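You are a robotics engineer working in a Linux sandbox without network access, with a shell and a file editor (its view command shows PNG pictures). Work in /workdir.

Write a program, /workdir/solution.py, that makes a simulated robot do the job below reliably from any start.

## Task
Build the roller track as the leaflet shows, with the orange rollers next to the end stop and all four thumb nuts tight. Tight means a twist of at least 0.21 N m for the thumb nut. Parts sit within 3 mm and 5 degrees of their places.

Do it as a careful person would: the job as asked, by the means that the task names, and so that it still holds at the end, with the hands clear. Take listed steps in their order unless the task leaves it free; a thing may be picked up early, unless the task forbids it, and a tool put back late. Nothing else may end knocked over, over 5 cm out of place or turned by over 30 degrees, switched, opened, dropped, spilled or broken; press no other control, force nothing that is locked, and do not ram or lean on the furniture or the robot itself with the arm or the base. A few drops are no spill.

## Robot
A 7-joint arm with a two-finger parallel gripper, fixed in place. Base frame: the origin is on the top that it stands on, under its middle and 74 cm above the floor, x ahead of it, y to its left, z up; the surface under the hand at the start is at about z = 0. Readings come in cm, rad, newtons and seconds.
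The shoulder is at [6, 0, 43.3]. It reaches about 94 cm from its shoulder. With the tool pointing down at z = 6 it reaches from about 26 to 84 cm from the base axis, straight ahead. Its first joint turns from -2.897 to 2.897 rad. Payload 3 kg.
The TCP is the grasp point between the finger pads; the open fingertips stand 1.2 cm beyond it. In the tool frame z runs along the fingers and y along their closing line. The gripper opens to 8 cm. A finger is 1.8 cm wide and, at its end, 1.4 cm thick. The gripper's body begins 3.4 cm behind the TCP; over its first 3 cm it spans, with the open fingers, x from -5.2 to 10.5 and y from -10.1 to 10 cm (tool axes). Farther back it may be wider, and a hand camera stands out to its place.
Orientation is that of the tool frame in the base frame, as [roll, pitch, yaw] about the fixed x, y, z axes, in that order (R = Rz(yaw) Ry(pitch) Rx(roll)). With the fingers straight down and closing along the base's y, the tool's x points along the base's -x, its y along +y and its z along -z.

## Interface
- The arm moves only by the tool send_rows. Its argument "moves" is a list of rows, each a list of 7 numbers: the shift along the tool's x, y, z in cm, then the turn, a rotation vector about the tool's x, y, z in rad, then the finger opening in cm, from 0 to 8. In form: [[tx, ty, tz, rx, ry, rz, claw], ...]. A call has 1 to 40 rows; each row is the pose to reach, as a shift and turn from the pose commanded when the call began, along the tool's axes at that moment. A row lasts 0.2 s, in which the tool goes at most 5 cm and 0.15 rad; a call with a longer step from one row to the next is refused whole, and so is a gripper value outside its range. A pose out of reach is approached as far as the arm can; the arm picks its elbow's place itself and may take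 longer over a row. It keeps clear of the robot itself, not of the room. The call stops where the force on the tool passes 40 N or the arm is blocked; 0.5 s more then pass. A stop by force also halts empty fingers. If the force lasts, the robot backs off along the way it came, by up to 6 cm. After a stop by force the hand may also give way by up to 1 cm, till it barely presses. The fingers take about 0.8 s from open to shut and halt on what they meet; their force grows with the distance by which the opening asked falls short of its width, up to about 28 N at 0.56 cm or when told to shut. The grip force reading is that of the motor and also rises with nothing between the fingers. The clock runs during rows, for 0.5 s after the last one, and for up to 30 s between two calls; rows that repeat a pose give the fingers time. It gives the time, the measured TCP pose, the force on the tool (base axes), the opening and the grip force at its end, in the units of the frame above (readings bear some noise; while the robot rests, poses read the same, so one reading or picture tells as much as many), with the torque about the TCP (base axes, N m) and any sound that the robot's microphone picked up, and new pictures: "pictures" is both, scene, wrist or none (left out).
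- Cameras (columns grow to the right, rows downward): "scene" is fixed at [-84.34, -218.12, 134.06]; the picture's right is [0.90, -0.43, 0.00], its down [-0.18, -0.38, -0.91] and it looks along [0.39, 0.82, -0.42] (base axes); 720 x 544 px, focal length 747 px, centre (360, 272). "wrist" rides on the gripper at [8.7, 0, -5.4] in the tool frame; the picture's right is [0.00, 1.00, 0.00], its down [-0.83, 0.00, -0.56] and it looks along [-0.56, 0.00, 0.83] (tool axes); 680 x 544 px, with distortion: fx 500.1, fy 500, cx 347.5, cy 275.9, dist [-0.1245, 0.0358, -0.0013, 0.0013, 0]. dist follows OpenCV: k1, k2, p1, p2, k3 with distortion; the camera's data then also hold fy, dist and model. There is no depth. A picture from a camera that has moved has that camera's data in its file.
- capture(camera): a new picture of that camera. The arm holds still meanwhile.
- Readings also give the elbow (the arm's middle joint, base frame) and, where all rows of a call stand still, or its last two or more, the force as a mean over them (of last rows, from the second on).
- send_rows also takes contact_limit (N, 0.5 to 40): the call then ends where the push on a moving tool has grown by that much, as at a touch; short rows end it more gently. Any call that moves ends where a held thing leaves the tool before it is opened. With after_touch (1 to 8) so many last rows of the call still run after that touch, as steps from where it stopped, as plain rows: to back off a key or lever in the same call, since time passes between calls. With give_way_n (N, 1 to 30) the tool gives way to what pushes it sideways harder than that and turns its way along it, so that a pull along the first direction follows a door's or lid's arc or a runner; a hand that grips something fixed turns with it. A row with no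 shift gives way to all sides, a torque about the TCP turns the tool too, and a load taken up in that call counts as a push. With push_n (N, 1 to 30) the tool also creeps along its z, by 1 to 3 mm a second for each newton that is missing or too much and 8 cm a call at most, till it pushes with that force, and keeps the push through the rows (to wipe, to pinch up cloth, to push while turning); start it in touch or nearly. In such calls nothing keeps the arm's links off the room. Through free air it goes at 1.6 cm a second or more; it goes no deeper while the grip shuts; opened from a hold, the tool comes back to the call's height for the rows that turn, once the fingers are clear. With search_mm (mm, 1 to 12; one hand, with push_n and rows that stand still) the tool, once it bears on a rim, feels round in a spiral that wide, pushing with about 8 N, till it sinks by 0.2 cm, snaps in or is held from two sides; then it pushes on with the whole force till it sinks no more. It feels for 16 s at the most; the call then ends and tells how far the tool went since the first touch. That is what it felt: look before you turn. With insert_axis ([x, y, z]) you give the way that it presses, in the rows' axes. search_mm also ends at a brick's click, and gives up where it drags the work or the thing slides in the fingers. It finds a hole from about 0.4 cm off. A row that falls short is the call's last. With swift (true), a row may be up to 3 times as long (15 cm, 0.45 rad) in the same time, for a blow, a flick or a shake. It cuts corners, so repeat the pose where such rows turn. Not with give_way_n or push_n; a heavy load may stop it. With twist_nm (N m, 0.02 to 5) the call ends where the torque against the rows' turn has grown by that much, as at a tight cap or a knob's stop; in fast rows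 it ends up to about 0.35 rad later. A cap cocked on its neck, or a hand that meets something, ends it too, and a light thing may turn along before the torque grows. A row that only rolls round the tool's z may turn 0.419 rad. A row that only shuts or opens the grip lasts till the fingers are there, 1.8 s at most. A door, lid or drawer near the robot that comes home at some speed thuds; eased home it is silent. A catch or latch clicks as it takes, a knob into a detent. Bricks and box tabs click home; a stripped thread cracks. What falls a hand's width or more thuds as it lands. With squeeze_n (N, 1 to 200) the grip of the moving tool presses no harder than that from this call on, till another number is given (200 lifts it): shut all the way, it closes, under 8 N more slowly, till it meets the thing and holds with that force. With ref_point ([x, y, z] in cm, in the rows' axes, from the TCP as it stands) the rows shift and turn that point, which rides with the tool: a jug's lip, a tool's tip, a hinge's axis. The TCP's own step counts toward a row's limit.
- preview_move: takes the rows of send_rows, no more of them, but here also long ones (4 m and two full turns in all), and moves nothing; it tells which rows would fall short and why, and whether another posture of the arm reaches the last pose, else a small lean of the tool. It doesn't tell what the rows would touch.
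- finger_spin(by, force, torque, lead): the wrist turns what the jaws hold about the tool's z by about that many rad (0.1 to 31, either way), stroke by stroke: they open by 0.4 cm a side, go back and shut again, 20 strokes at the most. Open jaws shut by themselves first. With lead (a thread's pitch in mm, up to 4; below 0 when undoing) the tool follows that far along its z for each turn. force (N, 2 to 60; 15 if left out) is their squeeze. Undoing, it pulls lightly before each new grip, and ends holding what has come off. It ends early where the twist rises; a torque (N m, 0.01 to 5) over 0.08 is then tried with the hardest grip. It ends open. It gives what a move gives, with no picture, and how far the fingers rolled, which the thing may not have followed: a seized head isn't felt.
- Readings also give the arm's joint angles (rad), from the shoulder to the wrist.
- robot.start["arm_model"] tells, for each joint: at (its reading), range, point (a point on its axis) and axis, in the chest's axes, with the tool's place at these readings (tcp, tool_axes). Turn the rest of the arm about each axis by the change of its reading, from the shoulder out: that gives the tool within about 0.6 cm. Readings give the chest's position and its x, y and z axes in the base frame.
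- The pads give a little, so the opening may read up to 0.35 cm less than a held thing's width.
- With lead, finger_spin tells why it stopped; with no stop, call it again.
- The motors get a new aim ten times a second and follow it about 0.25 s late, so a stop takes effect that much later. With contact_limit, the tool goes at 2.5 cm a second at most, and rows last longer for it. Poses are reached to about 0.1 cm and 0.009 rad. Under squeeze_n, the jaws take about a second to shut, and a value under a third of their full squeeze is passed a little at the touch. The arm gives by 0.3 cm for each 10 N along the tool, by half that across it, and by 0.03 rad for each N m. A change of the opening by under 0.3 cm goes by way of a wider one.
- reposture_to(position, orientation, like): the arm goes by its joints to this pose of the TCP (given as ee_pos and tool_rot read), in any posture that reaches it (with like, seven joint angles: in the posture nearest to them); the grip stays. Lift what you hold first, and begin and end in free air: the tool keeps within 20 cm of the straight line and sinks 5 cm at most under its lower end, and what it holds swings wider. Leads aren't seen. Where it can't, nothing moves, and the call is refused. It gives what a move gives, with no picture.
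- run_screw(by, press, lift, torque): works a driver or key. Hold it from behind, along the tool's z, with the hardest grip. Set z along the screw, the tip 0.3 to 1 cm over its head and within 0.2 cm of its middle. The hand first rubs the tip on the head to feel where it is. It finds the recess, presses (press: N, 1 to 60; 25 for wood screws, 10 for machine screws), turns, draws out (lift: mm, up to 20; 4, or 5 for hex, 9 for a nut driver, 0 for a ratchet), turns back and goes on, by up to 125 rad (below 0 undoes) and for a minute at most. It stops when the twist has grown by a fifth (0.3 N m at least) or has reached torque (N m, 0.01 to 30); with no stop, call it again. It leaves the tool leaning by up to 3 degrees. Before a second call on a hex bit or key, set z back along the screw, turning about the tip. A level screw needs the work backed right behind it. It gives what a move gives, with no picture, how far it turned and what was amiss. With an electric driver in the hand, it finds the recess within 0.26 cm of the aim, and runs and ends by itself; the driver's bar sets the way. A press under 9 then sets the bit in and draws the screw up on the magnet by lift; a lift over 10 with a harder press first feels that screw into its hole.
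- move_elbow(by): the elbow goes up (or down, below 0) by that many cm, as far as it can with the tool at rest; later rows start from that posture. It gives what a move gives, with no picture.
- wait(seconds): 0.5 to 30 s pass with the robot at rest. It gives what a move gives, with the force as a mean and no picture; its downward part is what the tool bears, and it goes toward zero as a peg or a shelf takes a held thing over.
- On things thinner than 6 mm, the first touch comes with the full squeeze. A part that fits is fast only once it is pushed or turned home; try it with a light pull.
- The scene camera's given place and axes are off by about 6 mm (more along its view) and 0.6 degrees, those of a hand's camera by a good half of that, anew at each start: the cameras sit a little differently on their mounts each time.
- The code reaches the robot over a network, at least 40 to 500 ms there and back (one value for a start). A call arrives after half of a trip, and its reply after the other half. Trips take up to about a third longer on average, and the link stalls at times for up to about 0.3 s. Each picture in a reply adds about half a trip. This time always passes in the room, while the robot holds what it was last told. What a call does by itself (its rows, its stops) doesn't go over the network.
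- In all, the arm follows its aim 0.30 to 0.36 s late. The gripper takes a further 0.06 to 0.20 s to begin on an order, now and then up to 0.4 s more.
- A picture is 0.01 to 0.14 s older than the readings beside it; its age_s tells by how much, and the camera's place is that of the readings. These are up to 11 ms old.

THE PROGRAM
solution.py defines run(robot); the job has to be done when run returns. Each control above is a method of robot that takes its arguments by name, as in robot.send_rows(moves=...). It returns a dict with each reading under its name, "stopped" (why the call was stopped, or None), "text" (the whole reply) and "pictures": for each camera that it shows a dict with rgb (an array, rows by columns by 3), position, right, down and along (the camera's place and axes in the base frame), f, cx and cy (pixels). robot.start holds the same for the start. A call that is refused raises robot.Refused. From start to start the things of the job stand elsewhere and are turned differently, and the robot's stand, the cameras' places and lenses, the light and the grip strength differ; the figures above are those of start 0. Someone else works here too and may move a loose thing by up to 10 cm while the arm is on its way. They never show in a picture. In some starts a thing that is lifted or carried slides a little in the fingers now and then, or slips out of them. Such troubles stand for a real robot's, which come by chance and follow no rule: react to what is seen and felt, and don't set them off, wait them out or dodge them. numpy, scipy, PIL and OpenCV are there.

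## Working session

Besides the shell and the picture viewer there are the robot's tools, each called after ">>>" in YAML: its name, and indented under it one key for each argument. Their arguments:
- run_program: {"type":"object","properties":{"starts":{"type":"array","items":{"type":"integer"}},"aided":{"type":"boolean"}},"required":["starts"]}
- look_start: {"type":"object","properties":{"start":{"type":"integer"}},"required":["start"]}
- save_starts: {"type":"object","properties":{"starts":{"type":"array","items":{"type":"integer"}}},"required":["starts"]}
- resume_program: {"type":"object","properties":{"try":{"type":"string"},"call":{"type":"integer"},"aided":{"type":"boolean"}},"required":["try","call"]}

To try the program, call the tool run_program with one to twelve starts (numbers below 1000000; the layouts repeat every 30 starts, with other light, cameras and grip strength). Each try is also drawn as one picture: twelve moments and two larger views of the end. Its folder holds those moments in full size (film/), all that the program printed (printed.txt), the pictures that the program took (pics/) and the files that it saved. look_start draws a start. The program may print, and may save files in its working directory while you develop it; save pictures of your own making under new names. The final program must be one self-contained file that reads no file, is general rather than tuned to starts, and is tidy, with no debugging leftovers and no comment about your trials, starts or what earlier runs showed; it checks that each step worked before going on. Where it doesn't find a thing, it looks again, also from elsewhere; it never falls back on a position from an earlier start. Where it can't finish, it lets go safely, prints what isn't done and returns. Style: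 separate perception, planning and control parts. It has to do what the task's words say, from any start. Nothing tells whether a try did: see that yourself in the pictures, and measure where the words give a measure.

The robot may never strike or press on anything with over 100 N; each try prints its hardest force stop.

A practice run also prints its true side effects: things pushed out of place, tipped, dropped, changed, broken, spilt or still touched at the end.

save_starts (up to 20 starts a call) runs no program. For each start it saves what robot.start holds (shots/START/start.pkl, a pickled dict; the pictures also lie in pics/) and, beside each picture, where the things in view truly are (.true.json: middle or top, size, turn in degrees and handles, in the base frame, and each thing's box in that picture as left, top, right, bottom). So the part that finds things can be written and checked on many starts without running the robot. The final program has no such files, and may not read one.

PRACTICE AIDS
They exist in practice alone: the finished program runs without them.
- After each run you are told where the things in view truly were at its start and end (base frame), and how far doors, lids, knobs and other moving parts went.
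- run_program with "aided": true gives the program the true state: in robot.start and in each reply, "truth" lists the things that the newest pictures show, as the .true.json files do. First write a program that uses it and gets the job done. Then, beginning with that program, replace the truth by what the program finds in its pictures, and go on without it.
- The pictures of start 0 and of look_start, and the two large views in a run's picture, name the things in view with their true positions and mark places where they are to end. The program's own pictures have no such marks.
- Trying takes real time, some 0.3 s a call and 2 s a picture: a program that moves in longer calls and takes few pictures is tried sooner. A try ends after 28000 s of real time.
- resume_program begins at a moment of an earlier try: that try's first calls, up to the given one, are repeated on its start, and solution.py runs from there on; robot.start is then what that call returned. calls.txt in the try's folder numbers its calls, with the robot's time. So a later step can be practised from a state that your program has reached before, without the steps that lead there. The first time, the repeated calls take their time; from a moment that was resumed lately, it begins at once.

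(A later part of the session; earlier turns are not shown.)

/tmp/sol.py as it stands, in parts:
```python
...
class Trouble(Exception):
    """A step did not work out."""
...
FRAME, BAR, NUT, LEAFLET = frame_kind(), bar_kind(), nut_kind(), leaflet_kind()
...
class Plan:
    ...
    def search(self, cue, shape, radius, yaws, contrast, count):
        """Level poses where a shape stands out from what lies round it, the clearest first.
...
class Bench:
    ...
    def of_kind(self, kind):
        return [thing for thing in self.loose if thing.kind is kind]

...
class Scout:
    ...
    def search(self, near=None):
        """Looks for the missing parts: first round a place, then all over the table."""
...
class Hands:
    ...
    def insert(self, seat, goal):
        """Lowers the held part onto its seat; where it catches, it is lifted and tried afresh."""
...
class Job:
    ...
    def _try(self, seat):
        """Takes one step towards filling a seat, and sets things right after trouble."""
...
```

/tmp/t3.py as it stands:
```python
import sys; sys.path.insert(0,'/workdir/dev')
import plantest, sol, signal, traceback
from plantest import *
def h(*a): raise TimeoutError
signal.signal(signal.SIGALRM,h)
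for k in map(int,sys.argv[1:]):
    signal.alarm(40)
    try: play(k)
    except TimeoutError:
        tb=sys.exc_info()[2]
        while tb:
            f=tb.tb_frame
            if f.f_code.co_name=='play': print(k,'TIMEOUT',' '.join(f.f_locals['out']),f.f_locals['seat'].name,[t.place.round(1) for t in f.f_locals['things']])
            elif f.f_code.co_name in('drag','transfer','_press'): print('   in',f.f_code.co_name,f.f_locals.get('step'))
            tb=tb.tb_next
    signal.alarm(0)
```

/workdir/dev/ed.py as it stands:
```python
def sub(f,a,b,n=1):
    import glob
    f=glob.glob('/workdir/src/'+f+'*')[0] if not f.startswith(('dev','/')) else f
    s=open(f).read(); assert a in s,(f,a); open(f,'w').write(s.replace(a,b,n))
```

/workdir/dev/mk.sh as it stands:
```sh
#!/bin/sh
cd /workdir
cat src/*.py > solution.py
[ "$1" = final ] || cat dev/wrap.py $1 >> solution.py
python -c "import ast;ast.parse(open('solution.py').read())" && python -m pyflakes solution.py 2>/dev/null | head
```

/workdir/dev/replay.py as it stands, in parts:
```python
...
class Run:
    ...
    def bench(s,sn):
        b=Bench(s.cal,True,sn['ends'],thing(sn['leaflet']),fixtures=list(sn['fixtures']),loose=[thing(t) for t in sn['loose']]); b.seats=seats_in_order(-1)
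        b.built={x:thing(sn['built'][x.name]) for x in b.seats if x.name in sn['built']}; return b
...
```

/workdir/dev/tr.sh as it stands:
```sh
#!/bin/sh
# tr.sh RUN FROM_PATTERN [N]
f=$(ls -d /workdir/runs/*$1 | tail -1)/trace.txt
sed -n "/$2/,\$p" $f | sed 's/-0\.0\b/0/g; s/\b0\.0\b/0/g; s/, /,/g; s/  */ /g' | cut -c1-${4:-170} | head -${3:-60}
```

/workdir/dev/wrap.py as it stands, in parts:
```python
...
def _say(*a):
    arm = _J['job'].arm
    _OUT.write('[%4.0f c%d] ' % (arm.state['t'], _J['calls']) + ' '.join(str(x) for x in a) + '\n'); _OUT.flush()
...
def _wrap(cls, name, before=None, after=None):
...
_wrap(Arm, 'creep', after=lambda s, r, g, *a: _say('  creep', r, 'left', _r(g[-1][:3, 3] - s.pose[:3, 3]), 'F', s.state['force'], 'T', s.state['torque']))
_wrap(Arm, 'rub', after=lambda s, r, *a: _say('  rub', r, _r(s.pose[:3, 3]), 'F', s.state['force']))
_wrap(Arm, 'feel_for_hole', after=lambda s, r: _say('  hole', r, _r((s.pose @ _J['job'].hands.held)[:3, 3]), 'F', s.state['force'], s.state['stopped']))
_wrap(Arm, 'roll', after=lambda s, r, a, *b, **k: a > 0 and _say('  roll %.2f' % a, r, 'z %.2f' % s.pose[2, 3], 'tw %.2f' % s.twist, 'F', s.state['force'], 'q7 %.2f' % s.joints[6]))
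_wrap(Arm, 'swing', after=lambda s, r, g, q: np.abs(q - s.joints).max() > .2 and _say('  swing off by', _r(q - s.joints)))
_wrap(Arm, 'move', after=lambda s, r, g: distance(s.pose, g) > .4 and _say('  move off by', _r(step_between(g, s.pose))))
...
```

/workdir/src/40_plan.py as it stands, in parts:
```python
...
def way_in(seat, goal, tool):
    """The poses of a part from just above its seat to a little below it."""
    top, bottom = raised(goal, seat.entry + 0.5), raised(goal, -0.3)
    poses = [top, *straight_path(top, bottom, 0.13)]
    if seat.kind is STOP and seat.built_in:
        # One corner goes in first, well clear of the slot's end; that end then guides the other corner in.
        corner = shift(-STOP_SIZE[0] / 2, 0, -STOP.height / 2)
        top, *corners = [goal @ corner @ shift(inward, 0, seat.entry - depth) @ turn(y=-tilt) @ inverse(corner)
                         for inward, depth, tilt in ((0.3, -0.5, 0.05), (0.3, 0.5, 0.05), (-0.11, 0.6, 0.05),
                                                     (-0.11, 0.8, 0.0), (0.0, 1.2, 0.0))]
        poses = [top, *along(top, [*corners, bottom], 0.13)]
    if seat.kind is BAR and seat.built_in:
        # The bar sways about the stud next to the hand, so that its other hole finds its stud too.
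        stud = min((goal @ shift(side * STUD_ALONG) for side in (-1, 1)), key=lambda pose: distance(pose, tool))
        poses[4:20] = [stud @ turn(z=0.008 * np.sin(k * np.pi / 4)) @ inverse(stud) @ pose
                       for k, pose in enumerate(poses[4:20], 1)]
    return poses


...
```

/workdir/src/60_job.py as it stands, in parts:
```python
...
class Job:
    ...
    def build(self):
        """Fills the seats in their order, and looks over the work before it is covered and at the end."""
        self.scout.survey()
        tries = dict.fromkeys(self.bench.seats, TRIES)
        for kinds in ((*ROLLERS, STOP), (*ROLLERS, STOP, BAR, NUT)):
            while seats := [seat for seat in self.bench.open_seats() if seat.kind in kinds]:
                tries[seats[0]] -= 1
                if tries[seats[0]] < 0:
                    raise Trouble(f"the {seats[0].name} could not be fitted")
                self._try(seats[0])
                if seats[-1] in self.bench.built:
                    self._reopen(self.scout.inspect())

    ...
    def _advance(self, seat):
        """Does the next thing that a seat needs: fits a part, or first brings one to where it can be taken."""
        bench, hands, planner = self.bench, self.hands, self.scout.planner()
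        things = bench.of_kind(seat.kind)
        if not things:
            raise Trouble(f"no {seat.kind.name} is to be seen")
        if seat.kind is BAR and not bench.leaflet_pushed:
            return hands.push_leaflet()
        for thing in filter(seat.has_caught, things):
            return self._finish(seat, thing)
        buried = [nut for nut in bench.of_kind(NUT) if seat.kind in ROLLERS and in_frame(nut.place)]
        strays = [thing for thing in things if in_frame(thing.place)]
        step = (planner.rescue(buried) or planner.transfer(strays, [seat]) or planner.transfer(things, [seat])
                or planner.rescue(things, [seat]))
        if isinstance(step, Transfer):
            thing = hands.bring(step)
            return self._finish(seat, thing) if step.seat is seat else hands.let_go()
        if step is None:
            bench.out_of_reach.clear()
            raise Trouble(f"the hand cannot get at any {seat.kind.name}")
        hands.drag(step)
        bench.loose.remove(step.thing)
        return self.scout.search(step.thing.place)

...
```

```bash
cd /workdir && cat > /tmp/e3.py <<'E'
import sys; sys.path.insert(0,'/workdir/dev')
from ed import sub
sub('60','''                tries[seats[0]] -= 1
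                if tries[seats[0]] < 0:
                    raise Trouble(f"the {seats[0].name} could not be fitted")
                self._try(seats[0])
''','''                seat = seats[0]
                if not self.bench.of_kind(seat.kind):
                    self.scout.search()
                if not self.bench.of_kind(seat.kind):
                    raise Trouble(f"no {seat.kind.name} is to be seen")
                if not tries[seat]:
                    raise Trouble(f"the {seat.name} could not be fitted")
                tries[seat] -= 1
                self._try(seat)
''')
sub('60','''        if not things:
            raise Trouble(f"no {seat.kind.name} is to be seen")
        if seat.kind is BAR''','''        if seat.kind is BAR''')
sub('dev/wrap.py',"lambda s, r, g, q: np.abs","lambda s, r, g, q, *a: np.abs")
sub('dev/wrap.py',"_wrap(Arm, 'rub'","_wrap(Arm, 'press', after=lambda s, r, *a: _say('  press', r, s.state['force']))\n_wrap(Arm, 'rub'")
E
python /tmp/e3.py; sh dev/mk.sh; (OMP_NUM_THREADS=1 python /tmp/t3.py 0 1 2 4 5 7 8 10 11 13 14 15 17 21 > /tmp/o1.txt & OMP_NUM_THREADS=1 python /tmp/t3.py 6 9 12 16 18 19 20 22 23 24 25 26 27 28 29 > /tmp/o2.txt; wait); cat /tmp/o1.txt /tmp/o2.txt | sed 's/ s s s s s s s o o/ R/; s/~*[aC] //g' | cut -c1-200
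```

```text
0 R e ~~L ~d D(-1,3|s-0 p0.0) g(0.07) D(0,9|s-18 p0.0) g t 9s
1 R e ~~~L g D(-2,0|s-0 p0.0) g(0.07) t t t t 8s
2 R e ~~~L g D(-3,0|s0 p0.0) g(0.07) t t t tP(0.25) t 12s
4 tP R e g ~d D(-3,3|s4 p0.0) gF t t t tP(0.50) t 8s
5 R e ~~L g g(0.07) t t t tF 7s
7 tP R e g g(0.07) t t 6s
8 R e ~~L ~d D(-3,0|s-0 p0.0) g(0.07) D(0,6|s-18 p0.0) g t t 9s
10 tP R e g g(0.07) t t tF tP(0.50) t 7s
11 R e D(0,3|s-18 p0.0) g gF(0.07) t 14s
13 tP R e ~~L g ~d D(-4,3|s0 p0.0) g t t t tF 8s
14 R e ~~L g ~d D(-2,0|s0 p0.0) g(0.07) !line t t t tP(0.25) tF 10s
15 R e ~d D(-4,-3|s11 p0.0) g(0.07) D(0,9|s-18 p0.6) gF t t 11s
17 R e ~~d D(0,-3|s18 p0.0) g ~d D(0,-3|s11 p0.0) gF t t t tP(0.25) t 7s
21 tP R e D(0,3|s-18 p0.0) g D(-6,0|s18 p0.3) gF t t tF 12s
6 R e D(2,-6|s-14 p0.6) g ~~d D(-4,-6|s18 p0.0) gF t t tP(0.25) t 13s
9 tP(0.25) R e g(0.07) D(0,-9|s-14 p0.6) gF t t t t 13s
12 R e g g t t t tPF(0.50) tF 8s
16 R e ~~L g D(-2,0|s0 p0.0) g(0.07) t !line t t tP(0.25) tF 10s
18 R e ~~L g(0.07) ~d D(-1,0|s0 p0.0) gF t t t !line t 11s
19 tP R e ~~L g(0.07) ~d D(-2,0|s-0 p0.0) g(0.07) t !line t t tF 8s
20 tP R e ~~~d D(-1,-6|s14 p0.0) g ~d D(-6,-3|s4 p0.0) gF t t t tF 14s
22 R e ~~L g ~d D(-3,0|s0 p0.0) gF(0.07) t t t 6s
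23 R e ~~~L g g(0.07) t t t tP(0.25) t 9s
24 tP(0.25) R e ~~~L g D(-2,0|s-0 p0.0) g(0.07) t t t 7s
25 R e ~~L g g(0.07) t 4s
26 tP R e g gF(0.07) t t 5s
27 tP R e ~~L g ~d D(-3,3|s0 p0.0) g t t t tF 8s
28 tP R e ~~d D(0,-6|s18 p0.0) g D(0,6|s-18 p0.0) gF t t 10s
29 tP R e ~~d D(0,6|s-18 p0.0) g ~d D(-4,-3|s14 p0.0) gF t t 13s
```

>>> run_program:
  starts: [0,2,5,7,8,10,11,14,15,17,21,24]
  aided: true

```text
start 0: the program ran to its end; ended at 662 s after 382 calls; force stops 0; side effects: none; picture: runs/024_start0/film.png
truly, at the start (base frame, cm): steel roller middle [40.5, 59.7, 2.4], turned -90.0 degrees; steel roller middle [40.5, 50.9, 2.4], turned -90.0 degrees; steel roller middle [40.5, 46.4, 2.4], turned -90.0 degrees; steel roller middle [40.5, 42.1, 2.4], turned -90.0 degrees; steel roller middle [40.5, -14.3, 2.4], turned -90.0 degrees; steel roller middle [40.5, -23.1, 2.4], turned -90.0 degrees; steel roller middle [40.5, -27.5, 2.4], turned -90.0 degrees; brake roller middle [40.5, 55.2, 2.4], turned -90.0 degrees; brake roller middle [40.5, -18.8, 2.4], turned -90.0 degrees; red end stop middle [25.5, -19.6, 4.4], turned 0.0 degrees; yellow guide bar middle [19.1, 6.1, 0.9], turned -90.0 degrees; yellow guide bar middle [27.3, 13.9, 0.9], turned -85.0 degrees; thumb nut middle [17.1, 48.5, 0.8], turned 122.0 degrees; track leaflet middle [60.6, 19.4, 13.3], turned -90.0 degrees
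truly, at the end (base frame, cm): steel roller middle [40.0, 32.9, 4.2], turned -90.0 degrees; steel roller middle [40.0, 9.9, 4.2], turned -90.0 degrees; steel roller middle [39.9, 14.4, 4.2], turned -90.0 degrees; steel roller middle [40.0, 19.1, 4.2], turned -90.0 degrees; steel roller middle [40.0, 28.3, 4.2], turned -90.0 degrees; steel roller middle [40.0, 5.2, 4.2], turned -90.0 degrees; steel roller middle [40.0, 23.6, 4.2], turned -90.0 degrees; brake roller middle [40.0, -4.0, 4.2], turned -90.0 degrees; brake roller middle [40.0, 0.7, 4.2], turned -90.0 degrees; red end stop middle [40.0, -7.3, 5.8], turned 90.0 degrees; yellow guide bar middle [19.1, 6.1, 0.9], turned -90.0 degrees; yellow guide bar middle [26.4, 11.0, 0.9], turned -85.0 degrees; thumb nut middle [17.1, 48.5, 0.8], turned 122.0 degrees; track leaflet middle [63.9, 19.5, 13.3], turned -90.0 degrees
Trouble with the guide bar on the far rail: the guide bar has moved.
Trouble with the guide bar on the far rail: the guide bar has moved.
Trouble with the guide bar on the far rail: the guide bar has moved.
Trouble with the guide bar on the far rail: the guide bar has moved.
Trouble with the guide bar on the far rail: the guide bar has moved.
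Trouble with the guide bar on the far rail: the guide bar has moved.
Trouble with the guide bar on the far rail: the guide bar has moved.
Trouble with the guide bar on the far rail: the guide bar has moved.
Stopped, as the guide bar on the far rail could not be fitted. Not done: guide bar on the far rail, guide bar on the near rail, thumb nut on the left far stud, thumb nut on the right far stud, thumb nut on the left near stud, thumb nut on the right near stud.
built 10, t 662, real 945, cpu 78

start 2: the program ran to its end; ended at 1911 s after 760 calls; force stops 0; side effects: none; picture: runs/024_start2/film.png
truly, at the start (base frame, cm): steel roller middle [40.5, 69.7, 2.4], turned -90.0 degrees; steel roller middle [40.5, 60.9, 2.4], turned -90.0 degrees; steel roller middle [40.5, 56.3, 2.4], turned -90.0 degrees; steel roller middle [40.5, 52.1, 2.4], turned -90.0 degrees; steel roller middle [40.5, -4.3, 2.4], turned -90.0 degrees; steel roller middle [40.5, -13.1, 2.4], turned -90.0 degrees; steel roller middle [40.5, -17.5, 2.4], turned -90.0 degrees; brake roller middle [40.5, 65.1, 2.4], turned -90.0 degrees; brake roller middle [40.5, -8.9, 2.4], turned -90.0 degrees; red end stop middle [25.5, -9.6, 4.4], turned 0.0 degrees; yellow guide bar middle [19.7, 19.7, 0.9], turned -86.0 degrees; yellow guide bar middle [27.7, 21.8, 0.9], turned -92.0 degrees; thumb nut middle [29.7, 75.3, 0.8], turned 91.0 degrees; thumb nut middle [15.8, 55.8, 0.8], turned 95.0 degrees; thumb nut middle [20.6, 54.2, 0.8], turned -5.0 degrees; thumb nut middle [20.6, 47.0, 0.8], turned -34.0 degrees
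truly, at the end (base frame, cm): steel roller middle [40.0, 38.2, 4.2], turned -90.0 degrees; steel roller middle [40.0, 29.0, 4.2], turned -90.0 degrees; steel roller middle [40.0, 15.3, 4.2], turned -90.0 degrees; steel roller middle [39.9, 19.8, 4.2], turned -90.0 degrees; steel roller middle [39.9, 42.8, 4.2], turned -90.0 degrees; steel roller middle [40.0, 24.5, 4.2], turned -90.0 degrees; steel roller middle [40.0, 33.7, 4.2], turned -90.0 degrees; brake roller middle [39.9, 6.0, 4.2], turned -90.0 degrees; brake roller middle [40.0, 10.6, 4.2], turned -90.0 degrees; red end stop middle [40.0, 2.7, 5.8], turned 90.0 degrees; yellow guide bar middle [48.7, 24.5, 5.9], turned -90.0 degrees; yellow guide bar middle [31.2, 24.5, 5.9], turned -90.0 degrees; thumb nut middle [31.3, 8.3, 7.6], turned 62.0 degrees; thumb nut middle [31.3, 40.5, 7.6], turned 63.0 degrees; thumb nut middle [48.7, 8.3, 7.6], turned -41.0 degrees; thumb nut middle [48.7, 40.5, 7.6], turned 0.0 degrees
Trouble with the steel roller in notch 5: the steel roller slipped out of the fingers.
Trouble with the thumb nut on the left far stud: the thumb nut slipped out of the fingers.
The roller track is built.
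built 16, t 1910, real 2260, cpu 102

start 5: the program ran to its end; ended at 1489 s after 678 calls; force stops 0; side effects: none; picture: runs/024_start5/film.png
truly, at the start (base frame, cm): steel roller middle [40.5, 59.7, 2.4], turned -90.0 degrees; steel roller middle [40.5, 50.9, 2.4], turned -90.0 degrees; steel roller middle [40.5, 46.3, 2.4], turned -90.0 degrees; steel roller middle [40.5, 42.1, 2.4], turned -90.0 degrees; steel roller middle [40.5, -14.3, 2.4], turned -90.0 degrees; steel roller middle [40.5, -23.1, 2.4], turned -90.0 degrees; steel roller middle [40.5, -27.5, 2.4], turned -90.0 degrees; brake roller middle [40.5, 55.1, 2.4], turned -90.0 degrees; brake roller middle [40.5, -18.9, 2.4], turned -90.0 degrees; red end stop middle [25.5, -19.6, 4.4], turned 0.0 degrees; yellow guide bar middle [17.6, 24.2, 0.9], turned -85.0 degrees; yellow guide bar middle [25.3, 13.8, 0.9], turned -87.0 degrees; thumb nut middle [19.3, 57.2, 0.8], turned -76.0 degrees; thumb nut middle [26.9, 53.9, 0.8], turned 90.0 degrees; thumb nut middle [5.5, 37.9, 0.8], turned -150.0 degrees; thumb nut middle [25.5, 37.2, 0.8], turned -155.0 degrees
truly, at the end (base frame, cm): steel roller middle [40.0, 32.9, 4.2], turned -90.0 degrees; steel roller middle [40.0, 19.0, 4.2], turned -90.0 degrees; steel roller middle [40.0, 14.5, 4.2], turned -90.0 degrees; steel roller middle [40.0, 9.9, 4.2], turned -90.0 degrees; steel roller middle [40.0, 28.3, 4.2], turned -90.0 degrees; steel roller middle [40.0, 5.3, 4.2], turned -90.0 degrees; steel roller middle [40.1, 23.7, 4.2], turned -90.0 degrees; brake roller middle [40.0, -4.0, 4.2], turned -90.0 degrees; brake roller middle [40.1, 0.7, 4.2], turned -90.0 degrees; red end stop middle [40.1, -7.3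, 5.8], turned -90.0 degrees; yellow guide bar middle [48.7, 14.5, 5.9], turned -90.0 degrees; yellow guide bar middle [31.3, 14.5, 5.9], turned -90.0 degrees; thumb nut middle [48.7, 30.5, 7.6], turned -100.0 degrees; thumb nut middle [31.3, 30.5, 7.6], turned 61.0 degrees; thumb nut middle [31.3, -1.7, 7.6], turned 173.0 degrees; track leaflet middle [63.9, 16.5, 13.3], turned -90.0 degrees
The roller track is built.
built 16, t 1488, real 1761, cpu 61

start 7: the program ran to its end; ended at 1368 s after 737 calls; force stops 1, the hardest at 43 N; side effects: none; picture: runs/024_start7/film.png
truly, at the start (base frame, cm): steel roller middle [40.5, 34.7, 2.4], turned -90.0 degrees; steel roller middle [40.5, 25.9, 2.4], turned -90.0 degrees; steel roller middle [40.5, 21.4, 2.4], turned -90.0 degrees; steel roller middle [40.5, 17.1, 2.4], turned -90.0 degrees; steel roller middle [40.5, -39.3, 2.4], turned -90.0 degrees; steel roller middle [40.5, -48.1, 2.4], turned -90.0 degrees; steel roller middle [40.5, -52.5, 2.4], turned -90.0 degrees; brake roller middle [40.5, 30.2, 2.4], turned -90.0 degrees; brake roller middle [40.5, -43.8, 2.4], turned -90.0 degrees; red end stop middle [25.5, -44.6, 4.4], turned 0.0 degrees; yellow guide bar middle [17.7, -4.6, 0.9], turned -89.0 degrees; yellow guide bar middle [23.8, -14.2, 0.9], turned -87.0 degrees; thumb nut middle [25.1, 26.7, 0.8], turned -176.0 degrees; thumb nut middle [37.3, 9.9, 0.8], turned -173.0 degrees; track leaflet middle [61.4, -8.7, 13.3], turned -92.0 degrees
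truly, at the end (base frame, cm): steel roller middle [40.0, 3.3, 4.2], turned -90.0 degrees; steel roller middle [40.0, -5.9, 4.2], turned -90.0 degrees; steel roller middle [40.0, -10.6, 4.2], turned -90.0 degrees; steel roller middle [40.0, -15.2, 4.2], turned -90.0 degrees; steel roller middle [39.9, 7.8, 4.2], turned -90.0 degrees; steel roller middle [39.9, -19.7, 4.2], turned -90.0 degrees; steel roller middle [40.0, -1.3, 4.2], turned -90.0 degrees; brake roller middle [39.9, -28.9, 4.2], turned -90.0 degrees; brake roller middle [40.0, -24.3, 4.2], turned -90.0 degrees; red end stop middle [40.0, -32.3, 5.8], turned 90.0 degrees; yellow guide bar middle [31.3, -10.5, 5.9], turned -90.0 degrees; yellow guide bar middle [48.7, -10.6, 5.9], turned -90.0 degrees; thumb nut middle [48.7, -26.7, 7.6], turned -7.0 degrees; thumb nut middle [31.3, -26.7, 7.6], turned 37.0 degrees; thumb nut middle [31.3, 5.5, 7.6], turned 158.0 degrees; thumb nut middle [48.7, 5.5, 7.6], turned 156.0 degrees
The steel roller in notch 6 does not sit right.
The roller track is built.
built 16, t 1368, real 1734, cpu 99

start 8: the program did not end by itself; ended at 67 s after 37 calls; force stops 0; side effects: none; picture: runs/024_start8/film.png
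truly, at the start (base frame, cm): steel roller middle [40.5, 59.7, 2.4], turned -90.0 degrees; steel roller middle [40.5, 50.9, 2.4], turned -90.0 degrees; steel roller middle [40.5, 46.3, 2.4], turned -90.0 degrees; steel roller middle [40.5, 42.1, 2.4], turned -90.0 degrees; steel roller middle [40.5, -14.3, 2.4], turned -90.0 degrees; steel roller middle [40.5, -23.1, 2.4], turned -90.0 degrees; steel roller middle [40.5, -27.5, 2.4], turned -90.0 degrees; brake roller middle [40.5, 55.1, 2.4], turned -90.0 degrees; brake roller middle [40.5, -18.9, 2.4], turned -90.0 degrees; red end stop middle [25.5, -19.6, 4.4], turned 0.0 degrees; yellow guide bar middle [17.6, 8.1, 0.9], turned -97.0 degrees; yellow guide bar middle [28.1, 16.1, 0.9], turned -92.0 degrees; thumb nut middle [27.4, 57.7, 0.8], turned 117.0 degrees; thumb nut middle [27.2, 47.1, 0.8], turned 112.0 degrees; track leaflet middle [62.4, 16.2, 13.3], turned -89.0 degrees
truly, at the end (base frame, cm): steel roller middle [40.5, 59.7, 2.4], turned -90.0 degrees; steel roller middle [40.5, 50.9, 2.4], turned -90.0 degrees; steel roller middle [40.5, 46.3, 2.4], turned -90.0 degrees; steel roller middle [40.5, 42.1, 2.4], turned -90.0 degrees; steel roller middle [40.5, -14.3, 2.4], turned -90.0 degrees; steel roller middle [40.5, -23.1, 2.4], turned -90.0 degrees; steel roller middle [40.5, -27.5, 2.4], turned -90.0 degrees; brake roller middle [40.5, 55.1, 2.4], turned -90.0 degrees; brake roller middle [40.5, -18.9, 2.4], turned -90.0 degrees; red end stop middle [25.5, -19.6, 4.4], turned 0.0 degrees; yellow guide bar middle [17.6, 8.1, 0.9], turned -97.0 degrees; yellow guide bar middle [28.1, 16.1, 0.9], turned -92.0 degrees; track leaflet middle [62.4, 16.2, 13.3], turned -89.0 degrees

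start 10: the program ran to its end; ended at 1738 s after 1019 calls; force stops 0; side effects: none; picture: runs/024_start10/film.png
truly, at the start (base frame, cm): steel roller middle [40.5, 34.7, 2.4], turned -90.0 degrees; steel roller middle [40.5, 25.9, 2.4], turned -90.0 degrees; steel roller middle [40.5, 21.4, 2.4], turned -90.0 degrees; steel roller middle [40.5, 17.1, 2.4], turned -90.0 degrees; steel roller middle [40.5, -39.3, 2.4], turned -90.0 degrees; steel roller middle [40.5, -48.1, 2.4], turned -90.0 degrees; steel roller middle [40.5, -52.5, 2.4], turned -90.0 degrees; brake roller middle [40.5, 30.2, 2.4], turned -90.0 degrees; brake roller middle [40.5, -43.8, 2.4], turned -90.0 degrees; red end stop middle [25.5, -44.6, 4.4], turned 0.0 degrees; yellow guide bar middle [18.4, -14.9, 0.9], turned -84.0 degrees; yellow guide bar middle [25.6, -13.3, 0.9], turned -88.0 degrees; thumb nut middle [27.0, 36.8, 0.8], turned 169.0 degrees; thumb nut middle [16.8, 26.8, 0.8], turned 117.0 degrees; thumb nut middle [17.9, 18.8, 0.8], turned 60.0 degrees; thumb nut middle [35.8, 1.0, 0.8], turned -109.0 degrees
truly, at the end (base frame, cm): steel roller middle [40.1, 3.3, 4.2], turned -90.0 degrees; steel roller middle [40.0, -5.9, 4.2], turned -90.0 degrees; steel roller middle [40.1, -10.5, 4.2], turned -90.0 degrees; steel roller middle [39.9, -15.1, 4.2], turned -90.0 degrees; steel roller middle [40.0, 7.8, 4.2], turned -90.0 degrees; steel roller middle [40.1, -19.8, 4.2], turned -90.0 degrees; steel roller middle [40.1, -1.4, 4.2], turned -90.0 degrees; brake roller middle [40.0, -24.4, 4.2], turned -90.0 degrees; brake roller middle [40.1, -29.0, 4.2], turned -90.0 degrees; red end stop middle [40.1, -32.3, 5.8], turned -90.0 degrees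; yellow guide bar middle [48.8, -10.6, 5.9], turned -90.0 degrees; yellow guide bar middle [31.3, -10.5, 5.9], turned -90.0 degrees; thumb nut middle [48.7, -26.7, 7.6], turned 145.0 degrees; thumb nut middle [31.3, 5.5, 7.6], turned 85.0 degrees; thumb nut middle [31.3, -26.7, 7.6], turned 62.0 degrees; thumb nut middle [48.7, 5.5, 7.6], turned -141.0 degrees
Trouble with the thumb nut on the right far stud: the thumb nut is not where it was.
Trouble with the thumb nut on the right far stud: the thumb nut slipped out of the fingers.
Trouble with the thumb nut on the right near stud: the thumb nut has slid too far in the fingers.
Trouble with the thumb nut on the right near stud: the thumb nut has slid too far in the fingers.
Trouble with the thumb nut on the right near stud: the thumb nut has slid too far in the fingers.
Trouble with the thumb nut on the right near stud: the thumb nut has slid too far in the fingers.
Trouble with the thumb nut on the right near stud: the thumb nut has slid too far in the fingers.
Trouble with the thumb nut on the right near stud: the thumb nut has slid too far in the fingers.
Trouble with the thumb nut on the right near stud: the thumb nut has slid too far in the fingers.
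Trouble with the thumb nut on the right near stud: the thumb nut has slid too far in the fingers.
Trouble with the thumb nut on the right near stud: the thumb nut has slid too far in the fingers.
Trouble with the thumb nut on the right near stud: the thumb nut has slid too far in the fingers.
Trouble with the thumb nut on the right near stud: the thumb nut has slid too far in the fingers.
The roller track is built.
built 16, t 1737, real 2099, cpu 77

start 11: the program ran to its end; ended at 1583 s after 793 calls; force stops 0; side effects: none; picture: runs/024_start11/film.png
truly, at the start (base frame, cm): steel roller middle [40.5, 49.7, 2.4], turned -90.0 degrees; steel roller middle [40.5, 40.9, 2.4], turned -90.0 degrees; steel roller middle [40.5, 36.4, 2.4], turned -90.0 degrees; steel roller middle [40.5, 32.1, 2.4], turned -90.0 degrees; steel roller middle [40.5, -24.3, 2.4], turned -90.0 degrees; steel roller middle [40.5, -33.1, 2.4], turned -90.0 degrees; steel roller middle [40.5, -37.5, 2.4], turned -90.0 degrees; brake roller middle [40.5, 45.2, 2.4], turned -90.0 degrees; brake roller middle [40.5, -28.8, 2.4], turned -90.0 degrees; red end stop middle [25.5, -29.6, 4.4], turned 0.0 degrees; yellow guide bar middle [19.8, 9.7, 0.9], turned -87.0 degrees; yellow guide bar middle [27.0, 3.1, 0.9], turned -84.0 degrees; thumb nut middle [9.0, 30.1, 0.8], turned -98.0 degrees; track leaflet middle [61.6, 4.5, 13.3], turned -89.0 degrees
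truly, at the end (base frame, cm): steel roller middle [39.9, 22.9, 4.2], turned -90.0 degrees; steel roller middle [40.0, 9.0, 4.2], turned -90.0 degrees; steel roller middle [39.9, 4.5, 4.2], turned -90.0 degrees; steel roller middle [40.0, -0.1, 4.2], turned -90.0 degrees; steel roller middle [39.9, 18.3, 4.2], turned -90.0 degrees; steel roller middle [40.1, -4.7, 4.2], turned -90.0 degrees; steel roller middle [40.0, 13.7, 4.2], turned -90.0 degrees; brake roller middle [40.1, -14.0, 4.2], turned -90.0 degrees; brake roller middle [40.0, -9.3, 4.2], turned -90.0 degrees; red end stop middle [40.1, -17.3, 5.8], turned -90.0 degrees; yellow guide bar middle [48.6, 4.4, 5.9], turned -90.0 degrees; yellow guide bar middle [31.2, 4.4, 5.9], turned -90.0 degrees; thumb nut middle [48.7, -11.7, 7.6], turned 36.0 degrees; thumb nut middle [31.3, -11.7, 7.6], turned 34.0 degrees; thumb nut middle [48.7, 20.5, 7.6], turned -125.0 degrees; thumb nut middle [31.3, 20.5, 7.6], turned 38.0 degrees
The steel roller in notch 7 does not sit right.
Trouble with the thumb nut on the right far stud: the thumb nut is not where it was.
The roller track is built.
built 16, t 1582, real 2115, cpu 112

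start 14: the program ran to its end; ended at 1367 s after 719 calls; force stops 0; side effects: none; picture: runs/024_start14/film.png
truly, at the start (base frame, cm): steel roller middle [77.9, 20.6, 2.4], turned -135.0 degrees; steel roller middle [71.7, 14.4, 2.4], turned -135.0 degrees; steel roller middle [68.5, 11.2, 2.4], turned -135.0 degrees; steel roller middle [65.5, 8.2, 2.4], turned -135.0 degrees; steel roller middle [25.6, -31.7, 2.4], turned -135.0 degrees; steel roller middle [19.3, -37.9, 2.4], turned -135.0 degrees; steel roller middle [16.2, -41.0, 2.4], turned -135.0 degrees; brake roller middle [74.7, 17.4, 2.4], turned -135.0 degrees; brake roller middle [22.4, -34.9, 2.4], turned -135.0 degrees; yellow guide bar middle [31.5, 3.5, 0.9], turned -133.0 degrees; yellow guide bar middle [33.2, -3.9, 0.9], turned -140.0 degrees; thumb nut middle [53.0, 30.1, 0.8], turned 4.0 degrees; thumb nut middle [58.9, 20.1, 0.8], turned 135.0 degrees; thumb nut middle [53.8, 13.7, 0.8], turned -49.0 degrees; thumb nut middle [49.7, 22.4, 0.8], turned -90.0 degrees
truly, at the end (base frame, cm): steel roller middle [58.6, 2.0, 4.2], turned -135.0 degrees; steel roller middle [48.8, -7.7, 4.2], turned -135.0 degrees; steel roller middle [42.3, -14.2, 4.2], turned -135.0 degrees; steel roller middle [45.6, -11.0, 4.2], turned -135.0 degrees; steel roller middle [55.3, -1.4, 4.2], turned -135.0 degrees; steel roller middle [39.0, -17.5, 4.2], turned -135.0 degrees; steel roller middle [52.1, -4.6, 4.2], turned -135.0 degrees; brake roller middle [32.5, -24.1, 4.2], turned -135.0 degrees; brake roller middle [35.7, -20.8, 4.2], turned -135.0 degrees; red end stop middle [30.2, -26.4, 5.8], turned 45.0 degrees; yellow guide bar middle [51.7, -17.2, 5.9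], turned -135.0 degrees; yellow guide bar middle [39.4, -4.8, 5.9], turned -135.0 degrees; thumb nut middle [63.1, -5.8, 7.6], turned -39.0 degrees; thumb nut middle [50.8, 6.5, 7.6], turned 102.0 degrees; thumb nut middle [28.0, -16.3, 7.6], turned -75.0 degrees; thumb nut middle [40.3, -28.6, 7.6], turned -142.0 degrees
Trouble with the guide bar on the near rail: the guide bar has moved.
Trouble with the guide bar on the near rail: the guide bar has moved.
The roller track is built.
built 16, t 1366, real 1694, cpu 69

start 15: the program ran to its end; ended at 1577 s after 757 calls; force stops 0; side effects: none; picture: runs/024_start15/film.png
truly, at the start (base frame, cm): steel roller middle [40.5, 44.7, 2.4], turned -90.0 degrees; steel roller middle [40.5, 35.9, 2.4], turned -90.0 degrees; steel roller middle [40.5, 31.3, 2.4], turned -90.0 degrees; steel roller middle [40.5, 27.1, 2.4], turned -90.0 degrees; steel roller middle [40.5, -29.3, 2.4], turned -90.0 degrees; steel roller middle [40.5, -38.1, 2.4], turned -90.0 degrees; steel roller middle [40.5, -42.5, 2.4], turned -90.0 degrees; brake roller middle [40.5, 40.1, 2.4], turned -90.0 degrees; brake roller middle [40.5, -33.9, 2.4], turned -90.0 degrees; red end stop middle [25.5, -34.6, 4.4], turned 0.0 degrees; yellow guide bar middle [16.0, 6.4, 0.9], turned -86.0 degrees; yellow guide bar middle [24.2, -0.5, 0.9], turned -85.0 degrees; thumb nut middle [27.5, 38.2, 0.8], turned 115.0 degrees; thumb nut middle [27.2, 29.3, 0.8], turned 102.0 degrees
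truly, at the end (base frame, cm): steel roller middle [39.9, 17.9, 4.2], turned -90.0 degrees; steel roller middle [40.1, 4.1, 4.2], turned -90.0 degrees; steel roller middle [40.1, -5.2, 4.2], turned -90.0 degrees; steel roller middle [39.9, -0.5, 4.2], turned -90.0 degrees; steel roller middle [40.1, 13.1, 4.2], turned -90.0 degrees; steel roller middle [39.9, -9.8, 4.2], turned -90.0 degrees; steel roller middle [40.0, 8.7, 4.2], turned -90.0 degrees; brake roller middle [40.0, -14.3, 4.2], turned -90.0 degrees; red end stop middle [39.9, -22.3, 5.8], turned 90.0 degrees; yellow guide bar middle [48.8, -0.6, 5.9], turned -90.0 degrees; yellow guide bar middle [31.3, -0.6, 5.9], turned -90.0 degrees; thumb nut middle [48.7, 15.5, 7.6], turned 104.0 degrees; thumb nut middle [48.7, -16.7, 7.6], turned 86.0 degrees; thumb nut middle [31.3, -16.7, 7.6], turned 26.0 degrees; thumb nut middle [31.3, 15.5, 7.6], turned 49.0 degrees; track leaflet middle [63.7, -0.5, 13.3], turned -90.0 degrees
The roller track is built.
built 16, t 1577, real 2027, cpu 94

start 17: the program ran to its end; ended at 1496 s after 838 calls; force stops 0; side effects: none; picture: runs/024_start17/film.png
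truly, at the start (base frame, cm): steel roller middle [40.5, 44.7, 2.4], turned -90.0 degrees; steel roller middle [40.5, 35.9, 2.4], turned -90.0 degrees; steel roller middle [40.5, 31.4, 2.4], turned -90.0 degrees; steel roller middle [40.5, 27.1, 2.4], turned -90.0 degrees; steel roller middle [40.5, -29.3, 2.4], turned -90.0 degrees; steel roller middle [40.5, -38.1, 2.4], turned -90.0 degrees; steel roller middle [40.5, -42.5, 2.4], turned -90.0 degrees; brake roller middle [40.5, 40.2, 2.4], turned -90.0 degrees; brake roller middle [40.5, -33.8, 2.4], turned -90.0 degrees; red end stop middle [25.5, -34.6, 4.4], turned 0.0 degrees; yellow guide bar middle [15.8, -4.5, 0.9], turned -91.0 degrees; yellow guide bar middle [21.7, -3.3, 0.9], turned -93.0 degrees; thumb nut middle [22.8, 54.0, 0.8], turned 105.0 degrees; thumb nut middle [22.7, 36.9, 0.8], turned 15.0 degrees; thumb nut middle [20.4, 26.9, 0.8], turned 107.0 degrees; thumb nut middle [28.4, 29.7, 0.8], turned 97.0 degrees
truly, at the end (base frame, cm): steel roller middle [39.9, 13.3, 4.2], turned -90.0 degrees; steel roller middle [39.9, 4.1, 4.2], turned -90.0 degrees; steel roller middle [40.0, -0.5, 4.2], turned -90.0 degrees; steel roller middle [39.9, -5.1, 4.2], turned -90.0 degrees; steel roller middle [39.9, 17.8, 4.2], turned -90.0 degrees; steel roller middle [39.9, -9.7, 4.2], turned -90.0 degrees; steel roller middle [40.0, 8.7, 4.2], turned -90.0 degrees; brake roller middle [40.1, -14.3, 4.2], turned -90.0 degrees; brake roller middle [39.9, -18.9, 4.2], turned -90.0 degrees; red end stop middle [40.1, -22.3, 5.8], turned -90.0 degrees; yellow guide bar middle [48.8, -0.6, 5.9], turned -90.0 degrees; yellow guide bar middle [31.4, -0.6, 5.9], turned -90.0 degrees; thumb nut middle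 [31.3, -16.7, 7.6], turned 89.0 degrees; thumb nut middle [48.7, -16.7, 7.6], turned -46.0 degrees; thumb nut middle [48.7, 15.5, 7.6], turned 84.0 degrees; thumb nut middle [31.3, 15.5, 7.6], turned 50.0 degrees
The roller track is built.
built 16, t 1496, real 1798, cpu 76

start 21: the program ran to its end; ended at 1850 s after 868 calls; force stops 2, the hardest at 40 N; side effects: none; picture: runs/024_start21/film.png
truly, at the start (base frame, cm): steel roller middle [40.5, 44.7, 2.4], turned -90.0 degrees; steel roller middle [40.5, 35.9, 2.4], turned -90.0 degrees; steel roller middle [40.5, 31.3, 2.4], turned -90.0 degrees; steel roller middle [40.5, 27.1, 2.4], turned -90.0 degrees; steel roller middle [40.5, -29.3, 2.4], turned -90.0 degrees; steel roller middle [40.5, -38.1, 2.4], turned -90.0 degrees; steel roller middle [40.5, -42.5, 2.4], turned -90.0 degrees; brake roller middle [40.5, 40.1, 2.4], turned -90.0 degrees; brake roller middle [40.5, -33.9, 2.4], turned -90.0 degrees; red end stop middle [25.5, -34.6, 4.4], turned 0.0 degrees; yellow guide bar middle [18.5, 9.9, 0.9], turned -88.0 degrees; yellow guide bar middle [25.4, -4.2, 0.9], turned -86.0 degrees; thumb nut middle [14.0, 41.4, 0.8], turned 55.0 degrees; thumb nut middle [12.2, 29.8, 0.8], turned 68.0 degrees; thumb nut middle [35.6, 21.5, 0.8], turned -40.0 degrees; track leaflet middle [62.1, -0.2, 13.3], turned -90.0 degrees
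truly, at the end (base frame, cm): steel roller middle [40.0, 13.3, 4.2], turned -90.0 degrees; steel roller middle [39.9, 4.0, 4.2], turned -90.0 degrees; steel roller middle [40.1, -5.1, 4.2], turned -90.0 degrees; steel roller middle [40.0, -0.5, 4.2], turned -90.0 degrees; steel roller middle [39.9, 17.8, 4.2], turned -90.0 degrees; steel roller middle [40.0, -9.7, 4.2], turned -90.0 degrees; steel roller middle [40.0, 8.7, 4.2], turned -90.0 degrees; brake roller middle [40.1, -19.0, 4.2], turned -90.0 degrees; brake roller middle [40.1, -14.4, 4.2], turned -90.0 degrees; red end stop middle [40.1, -22.3, 5.8], turned -90.0 degrees; yellow guide bar middle [48.7, -0.7, 5.9], turned -90.0 degrees; yellow guide bar middle [31.3, -0.5, 5.9], turned -90.0 degrees; thumb nut middle [48.7, 15.5, 7.6], turned 23.0 degrees; thumb nut middle [48.7, -16.7, 7.6], turned 21.0 degrees; thumb nut middle [31.3, 15.5, 7.6], turned -68.0 degrees; thumb nut middle [31.3, -16.7, 7.6], turned 51.0 degrees
Trouble with the guide bar on the far rail: the arm does not reach a pose.
Trouble with the thumb nut on the left near stud: the hand has no room to turn the thumb nut.
The roller track is built.
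built 16, t 1849, real 2196, cpu 85

start 24: the program ran to its end; ended at 1474 s after 707 calls; force stops 0; side effects: none; picture: runs/024_start24/film.png
truly, at the start (base frame, cm): steel roller middle [40.5, 69.7, 2.4], turned -90.0 degrees; steel roller middle [40.5, 60.9, 2.4], turned -90.0 degrees; steel roller middle [40.5, 56.4, 2.4], turned -90.0 degrees; steel roller middle [40.5, 52.1, 2.4], turned -90.0 degrees; steel roller middle [40.5, -4.3, 2.4], turned -90.0 degrees; steel roller middle [40.5, -13.1, 2.4], turned -90.0 degrees; steel roller middle [40.5, -17.5, 2.4], turned -90.0 degrees; brake roller middle [40.5, 65.2, 2.4], turned -90.0 degrees; brake roller middle [40.5, -8.8, 2.4], turned -90.0 degrees; red end stop middle [25.5, -9.6, 4.4], turned 0.0 degrees; yellow guide bar middle [17.6, 25.0, 0.9], turned -89.0 degrees; yellow guide bar middle [27.9, 22.5, 0.9], turned -89.0 degrees; thumb nut middle [17.7, 66.1, 0.8], turned 158.0 degrees; thumb nut middle [20.3, 57.0, 0.8], turned 173.0 degrees; thumb nut middle [35.0, 47.1, 0.8], turned 96.0 degrees; track leaflet middle [62.8, 20.5, 13.3], turned -89.0 degrees
truly, at the end (base frame, cm): steel roller middle [39.9, 38.2, 4.2], turned -90.0 degrees; steel roller middle [40.0, 29.1, 4.2], turned -90.0 degrees; steel roller middle [40.1, 24.5, 4.2], turned -90.0 degrees; steel roller middle [39.9, 19.8, 4.2], turned -90.0 degrees; steel roller middle [40.0, 42.9, 4.2], turned -90.0 degrees; steel roller middle [40.1, 15.2, 4.2], turned -90.0 degrees; steel roller middle [39.9, 33.7, 4.2], turned -90.0 degrees; brake roller middle [40.1, 6.0, 4.2], turned -90.0 degrees; brake roller middle [40.0, 10.6, 4.2], turned -90.0 degrees; red end stop middle [40.0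, 2.7, 5.8], turned 90.0 degrees; yellow guide bar middle [48.7, 24.4, 5.9], turned -90.0 degrees; yellow guide bar middle [31.2, 24.5, 5.9], turned -90.0 degrees; thumb nut middle [48.7, 40.5, 7.6], turned 129.0 degrees; thumb nut middle [31.3, 8.3, 7.6], turned 38.0 degrees; thumb nut middle [48.7, 8.3, 7.6], turned 140.0 degrees; thumb nut middle [31.3, 40.5, 7.6], turned 48.0 degrees
The roller track is built.
built 16, t 1473, real 1876, cpu 67
```

```bash
cd /workdir; sh dev/tr.sh 024_start5 'ADVANCE thumb nut on the left far' 42 150; echo ---; cat runs/024_start8/printed.txt | tail -5; tail -5 runs/024_start8/trace.txt; tail -3 runs/024_start8/calls.txt; ls runs/024_start8
```

```text
[ 682 c343] ADVANCE thumb nut on the left far stud
[ 682 c343] take thumb n [-20.73,42.8,0.76] y0.00 s0.92 grip [0,0,-0.7,0,0,-1.57] 5.0 -> thumb nut on the left far stud
[ 688 c346] again True p86 d [0,-0.02,0,0,0] s0.90 err [-0.02,0,0.07]
[ 693 c349] creep False left [-0.05,-0.17,-0.03] F [-0.4,-0.2,-0.3] T [0.01,0.05,-0.03]
[ 695 c350] grip True 2.6 37.5 [-20.75,42.89,1.5]
[ 698 c353] held p87 d [0.022,0.001,0.071,0] err [0.05,0.04,0.1]
[ 703 c354] move off by [-0.29,-0.14,0.35,0,0.01,0]
[ 703 c355] held p88 d [-0.006,0.033,-0.017,0] err [0,0.03,0.14]
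[ 727 c360] hole False [8.74,16.14,8.24] F [-7.8,-7.5,17.3] None
[ 734 c362] creep True left [0.01,0,0.6] F [-2.0,-4.5,2.4] T [-0.01,-0.05,0.01]
[ 734 c362] add thumb n [8.7,16.1,7.6] y-1.57 s1.00
[ 753 c371] roll 5.40 False z 8.24 tw 0.02 F [0,0.2,-0.8] q7 0.96
[ 771 c378] roll 5.40 False z 8.20 tw 0.01 F [-3.0,1.9,-0.6] q7 0.96
[ 787 c384] roll 5.40 False z 8.25 tw 0.02 F [0.1,1.1,0.2] q7 0.97
[ 805 c391] roll 5.40 False z 8.20 tw 0.03 F [3.9,2.7,0.2] q7 0.97
[ 822 c397] roll 5.40 False z 8.27 tw 0.01 F [1.8,-2.2,0.5] q7 0.98
[ 839 c403] roll 5.40 False z 8.25 tw 0.02 F [4.1,1.8,-0.1] q7 0.98
[ 854 c408] roll 5.40 True z 8.35 tw -0.17 F [-0.2,1.5,0] q7 -0.59
[ 864 c413] roll 0.09 False z 8.32 tw 0.02 F [0.9,1.5,-0.3] q7 -3.17
[ 865 c414] roll 0.09 False z 8.32 tw 0.16 F [3.3,-0.8,-0.2] q7 -3.09
[ 866 c415] roll 0.09 False z 8.32 tw 0.28 F [-0.5,-0.4,0.3] q7 -3.02
[ 868 c416] roll 0.09 False z 8.32 tw 0.35 F [0.5,-0.3,1.0] q7 -2.94
[ 868 c416] let go at [8.63,15.93,7.64]
[ 871 c419] confirm thumb nut on the left far stud True p89 [([-0.02,0.02,0.01,0,0,0],1.0)] err [0.01,0.02,0.11]
[ 871 c419] ADVANCE thumb nut on the right far stud
[ 871 c419] take thumb n [-34.54,23.5,0.75] y0.00 s0.97 grip [0,0,-0.7,0,0,-1.05] 5.0 -> thumb nut on the right far stud
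[ 877 c422] again True p90 d [0.03,-0.01,0.01,0,0] s0.98 err [-0.01,0.01,0.07]
[ 885 c427] creep False left [0.01,-0.01,0.04] F [0,0.1,0.4] T [0.02,0.01,-0.01]
[ 887 c428] grip True 2.63 38.0 [-34.52,23.51,1.4]
[ 891 c432] held p91 d [-0.032,-0.041,0.008,0] err [0.01,-0.08,0.12]
[ 903 c437] held p92 d [-0.013,0.033,0.012,0] err [-0.03,0,0.09]
[ 923 c439] hole False [8.65,-16.13,8.19] F [5.4,0.6,9.3] None
[ 930 c441] creep True left [0,0,0.6] F [0.5,-0.4,0.4] T [0,-0.01,-0.02]
[ 930 c441] add thumb n [8.7,-16.1,7.6] y1.05 s1.00
[ 945 c447] roll 5.40 False z 8.28 tw 0.01 F [0.6,0.6,-1.2] q7 0.68
[ 961 c453] roll 5.40 False z 8.34 tw 0.02 F [-2.4,-4.4,3.8] q7 0.69
[ 978 c459] roll 5.40 False z 8.26 tw 0.04 F [-0.3,-0.3,-0.3] q7 0.68
[ 996 c465] roll 5.40 False z 8.28 tw 0.03 F [-0.4,-0.2,0.1] q7 0.70
[1017 c474] roll 5.40 False z 8.26 tw 0.01 F [-2.4,2.8,2.5] q7 0.70
[1035 c481] roll 5.40 False z 8.30 tw 0.03 F [0.3,0.5,1.6] q7 0.70
[1051 c487] roll 5.40 True z 8.32 tw -0.12 F [2.2,4.7,-0.1] q7 -0.78
[1062 c493] roll 0.09 False z 8.35 tw 0.18 F [0.5,1.0,0.7] q7 -3.25
---
[  67 c37]   add orange  [0.49, -33.3, 2.37] y-0.00 s0.83
[  67 c37]   add orange  [0.49, 40.73, 2.35] y0.00 s0.81
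[  67 c37]   add end sto [-14.49, -34.0, 4.32] y-1.57 s0.89
[  67 c37]   add guide b [-11.96, 1.66, 0.86] y1.53 s0.99
[  67 c37]   add guide b [-22.43, -6.28, 0.74] y1.44 s0.97
35 59.6 s capture
36 66.7 s send_rows
37 66.7 s capture
calls.txt
film
film.png
pics
printed.txt
solution.py
trace.txt
```

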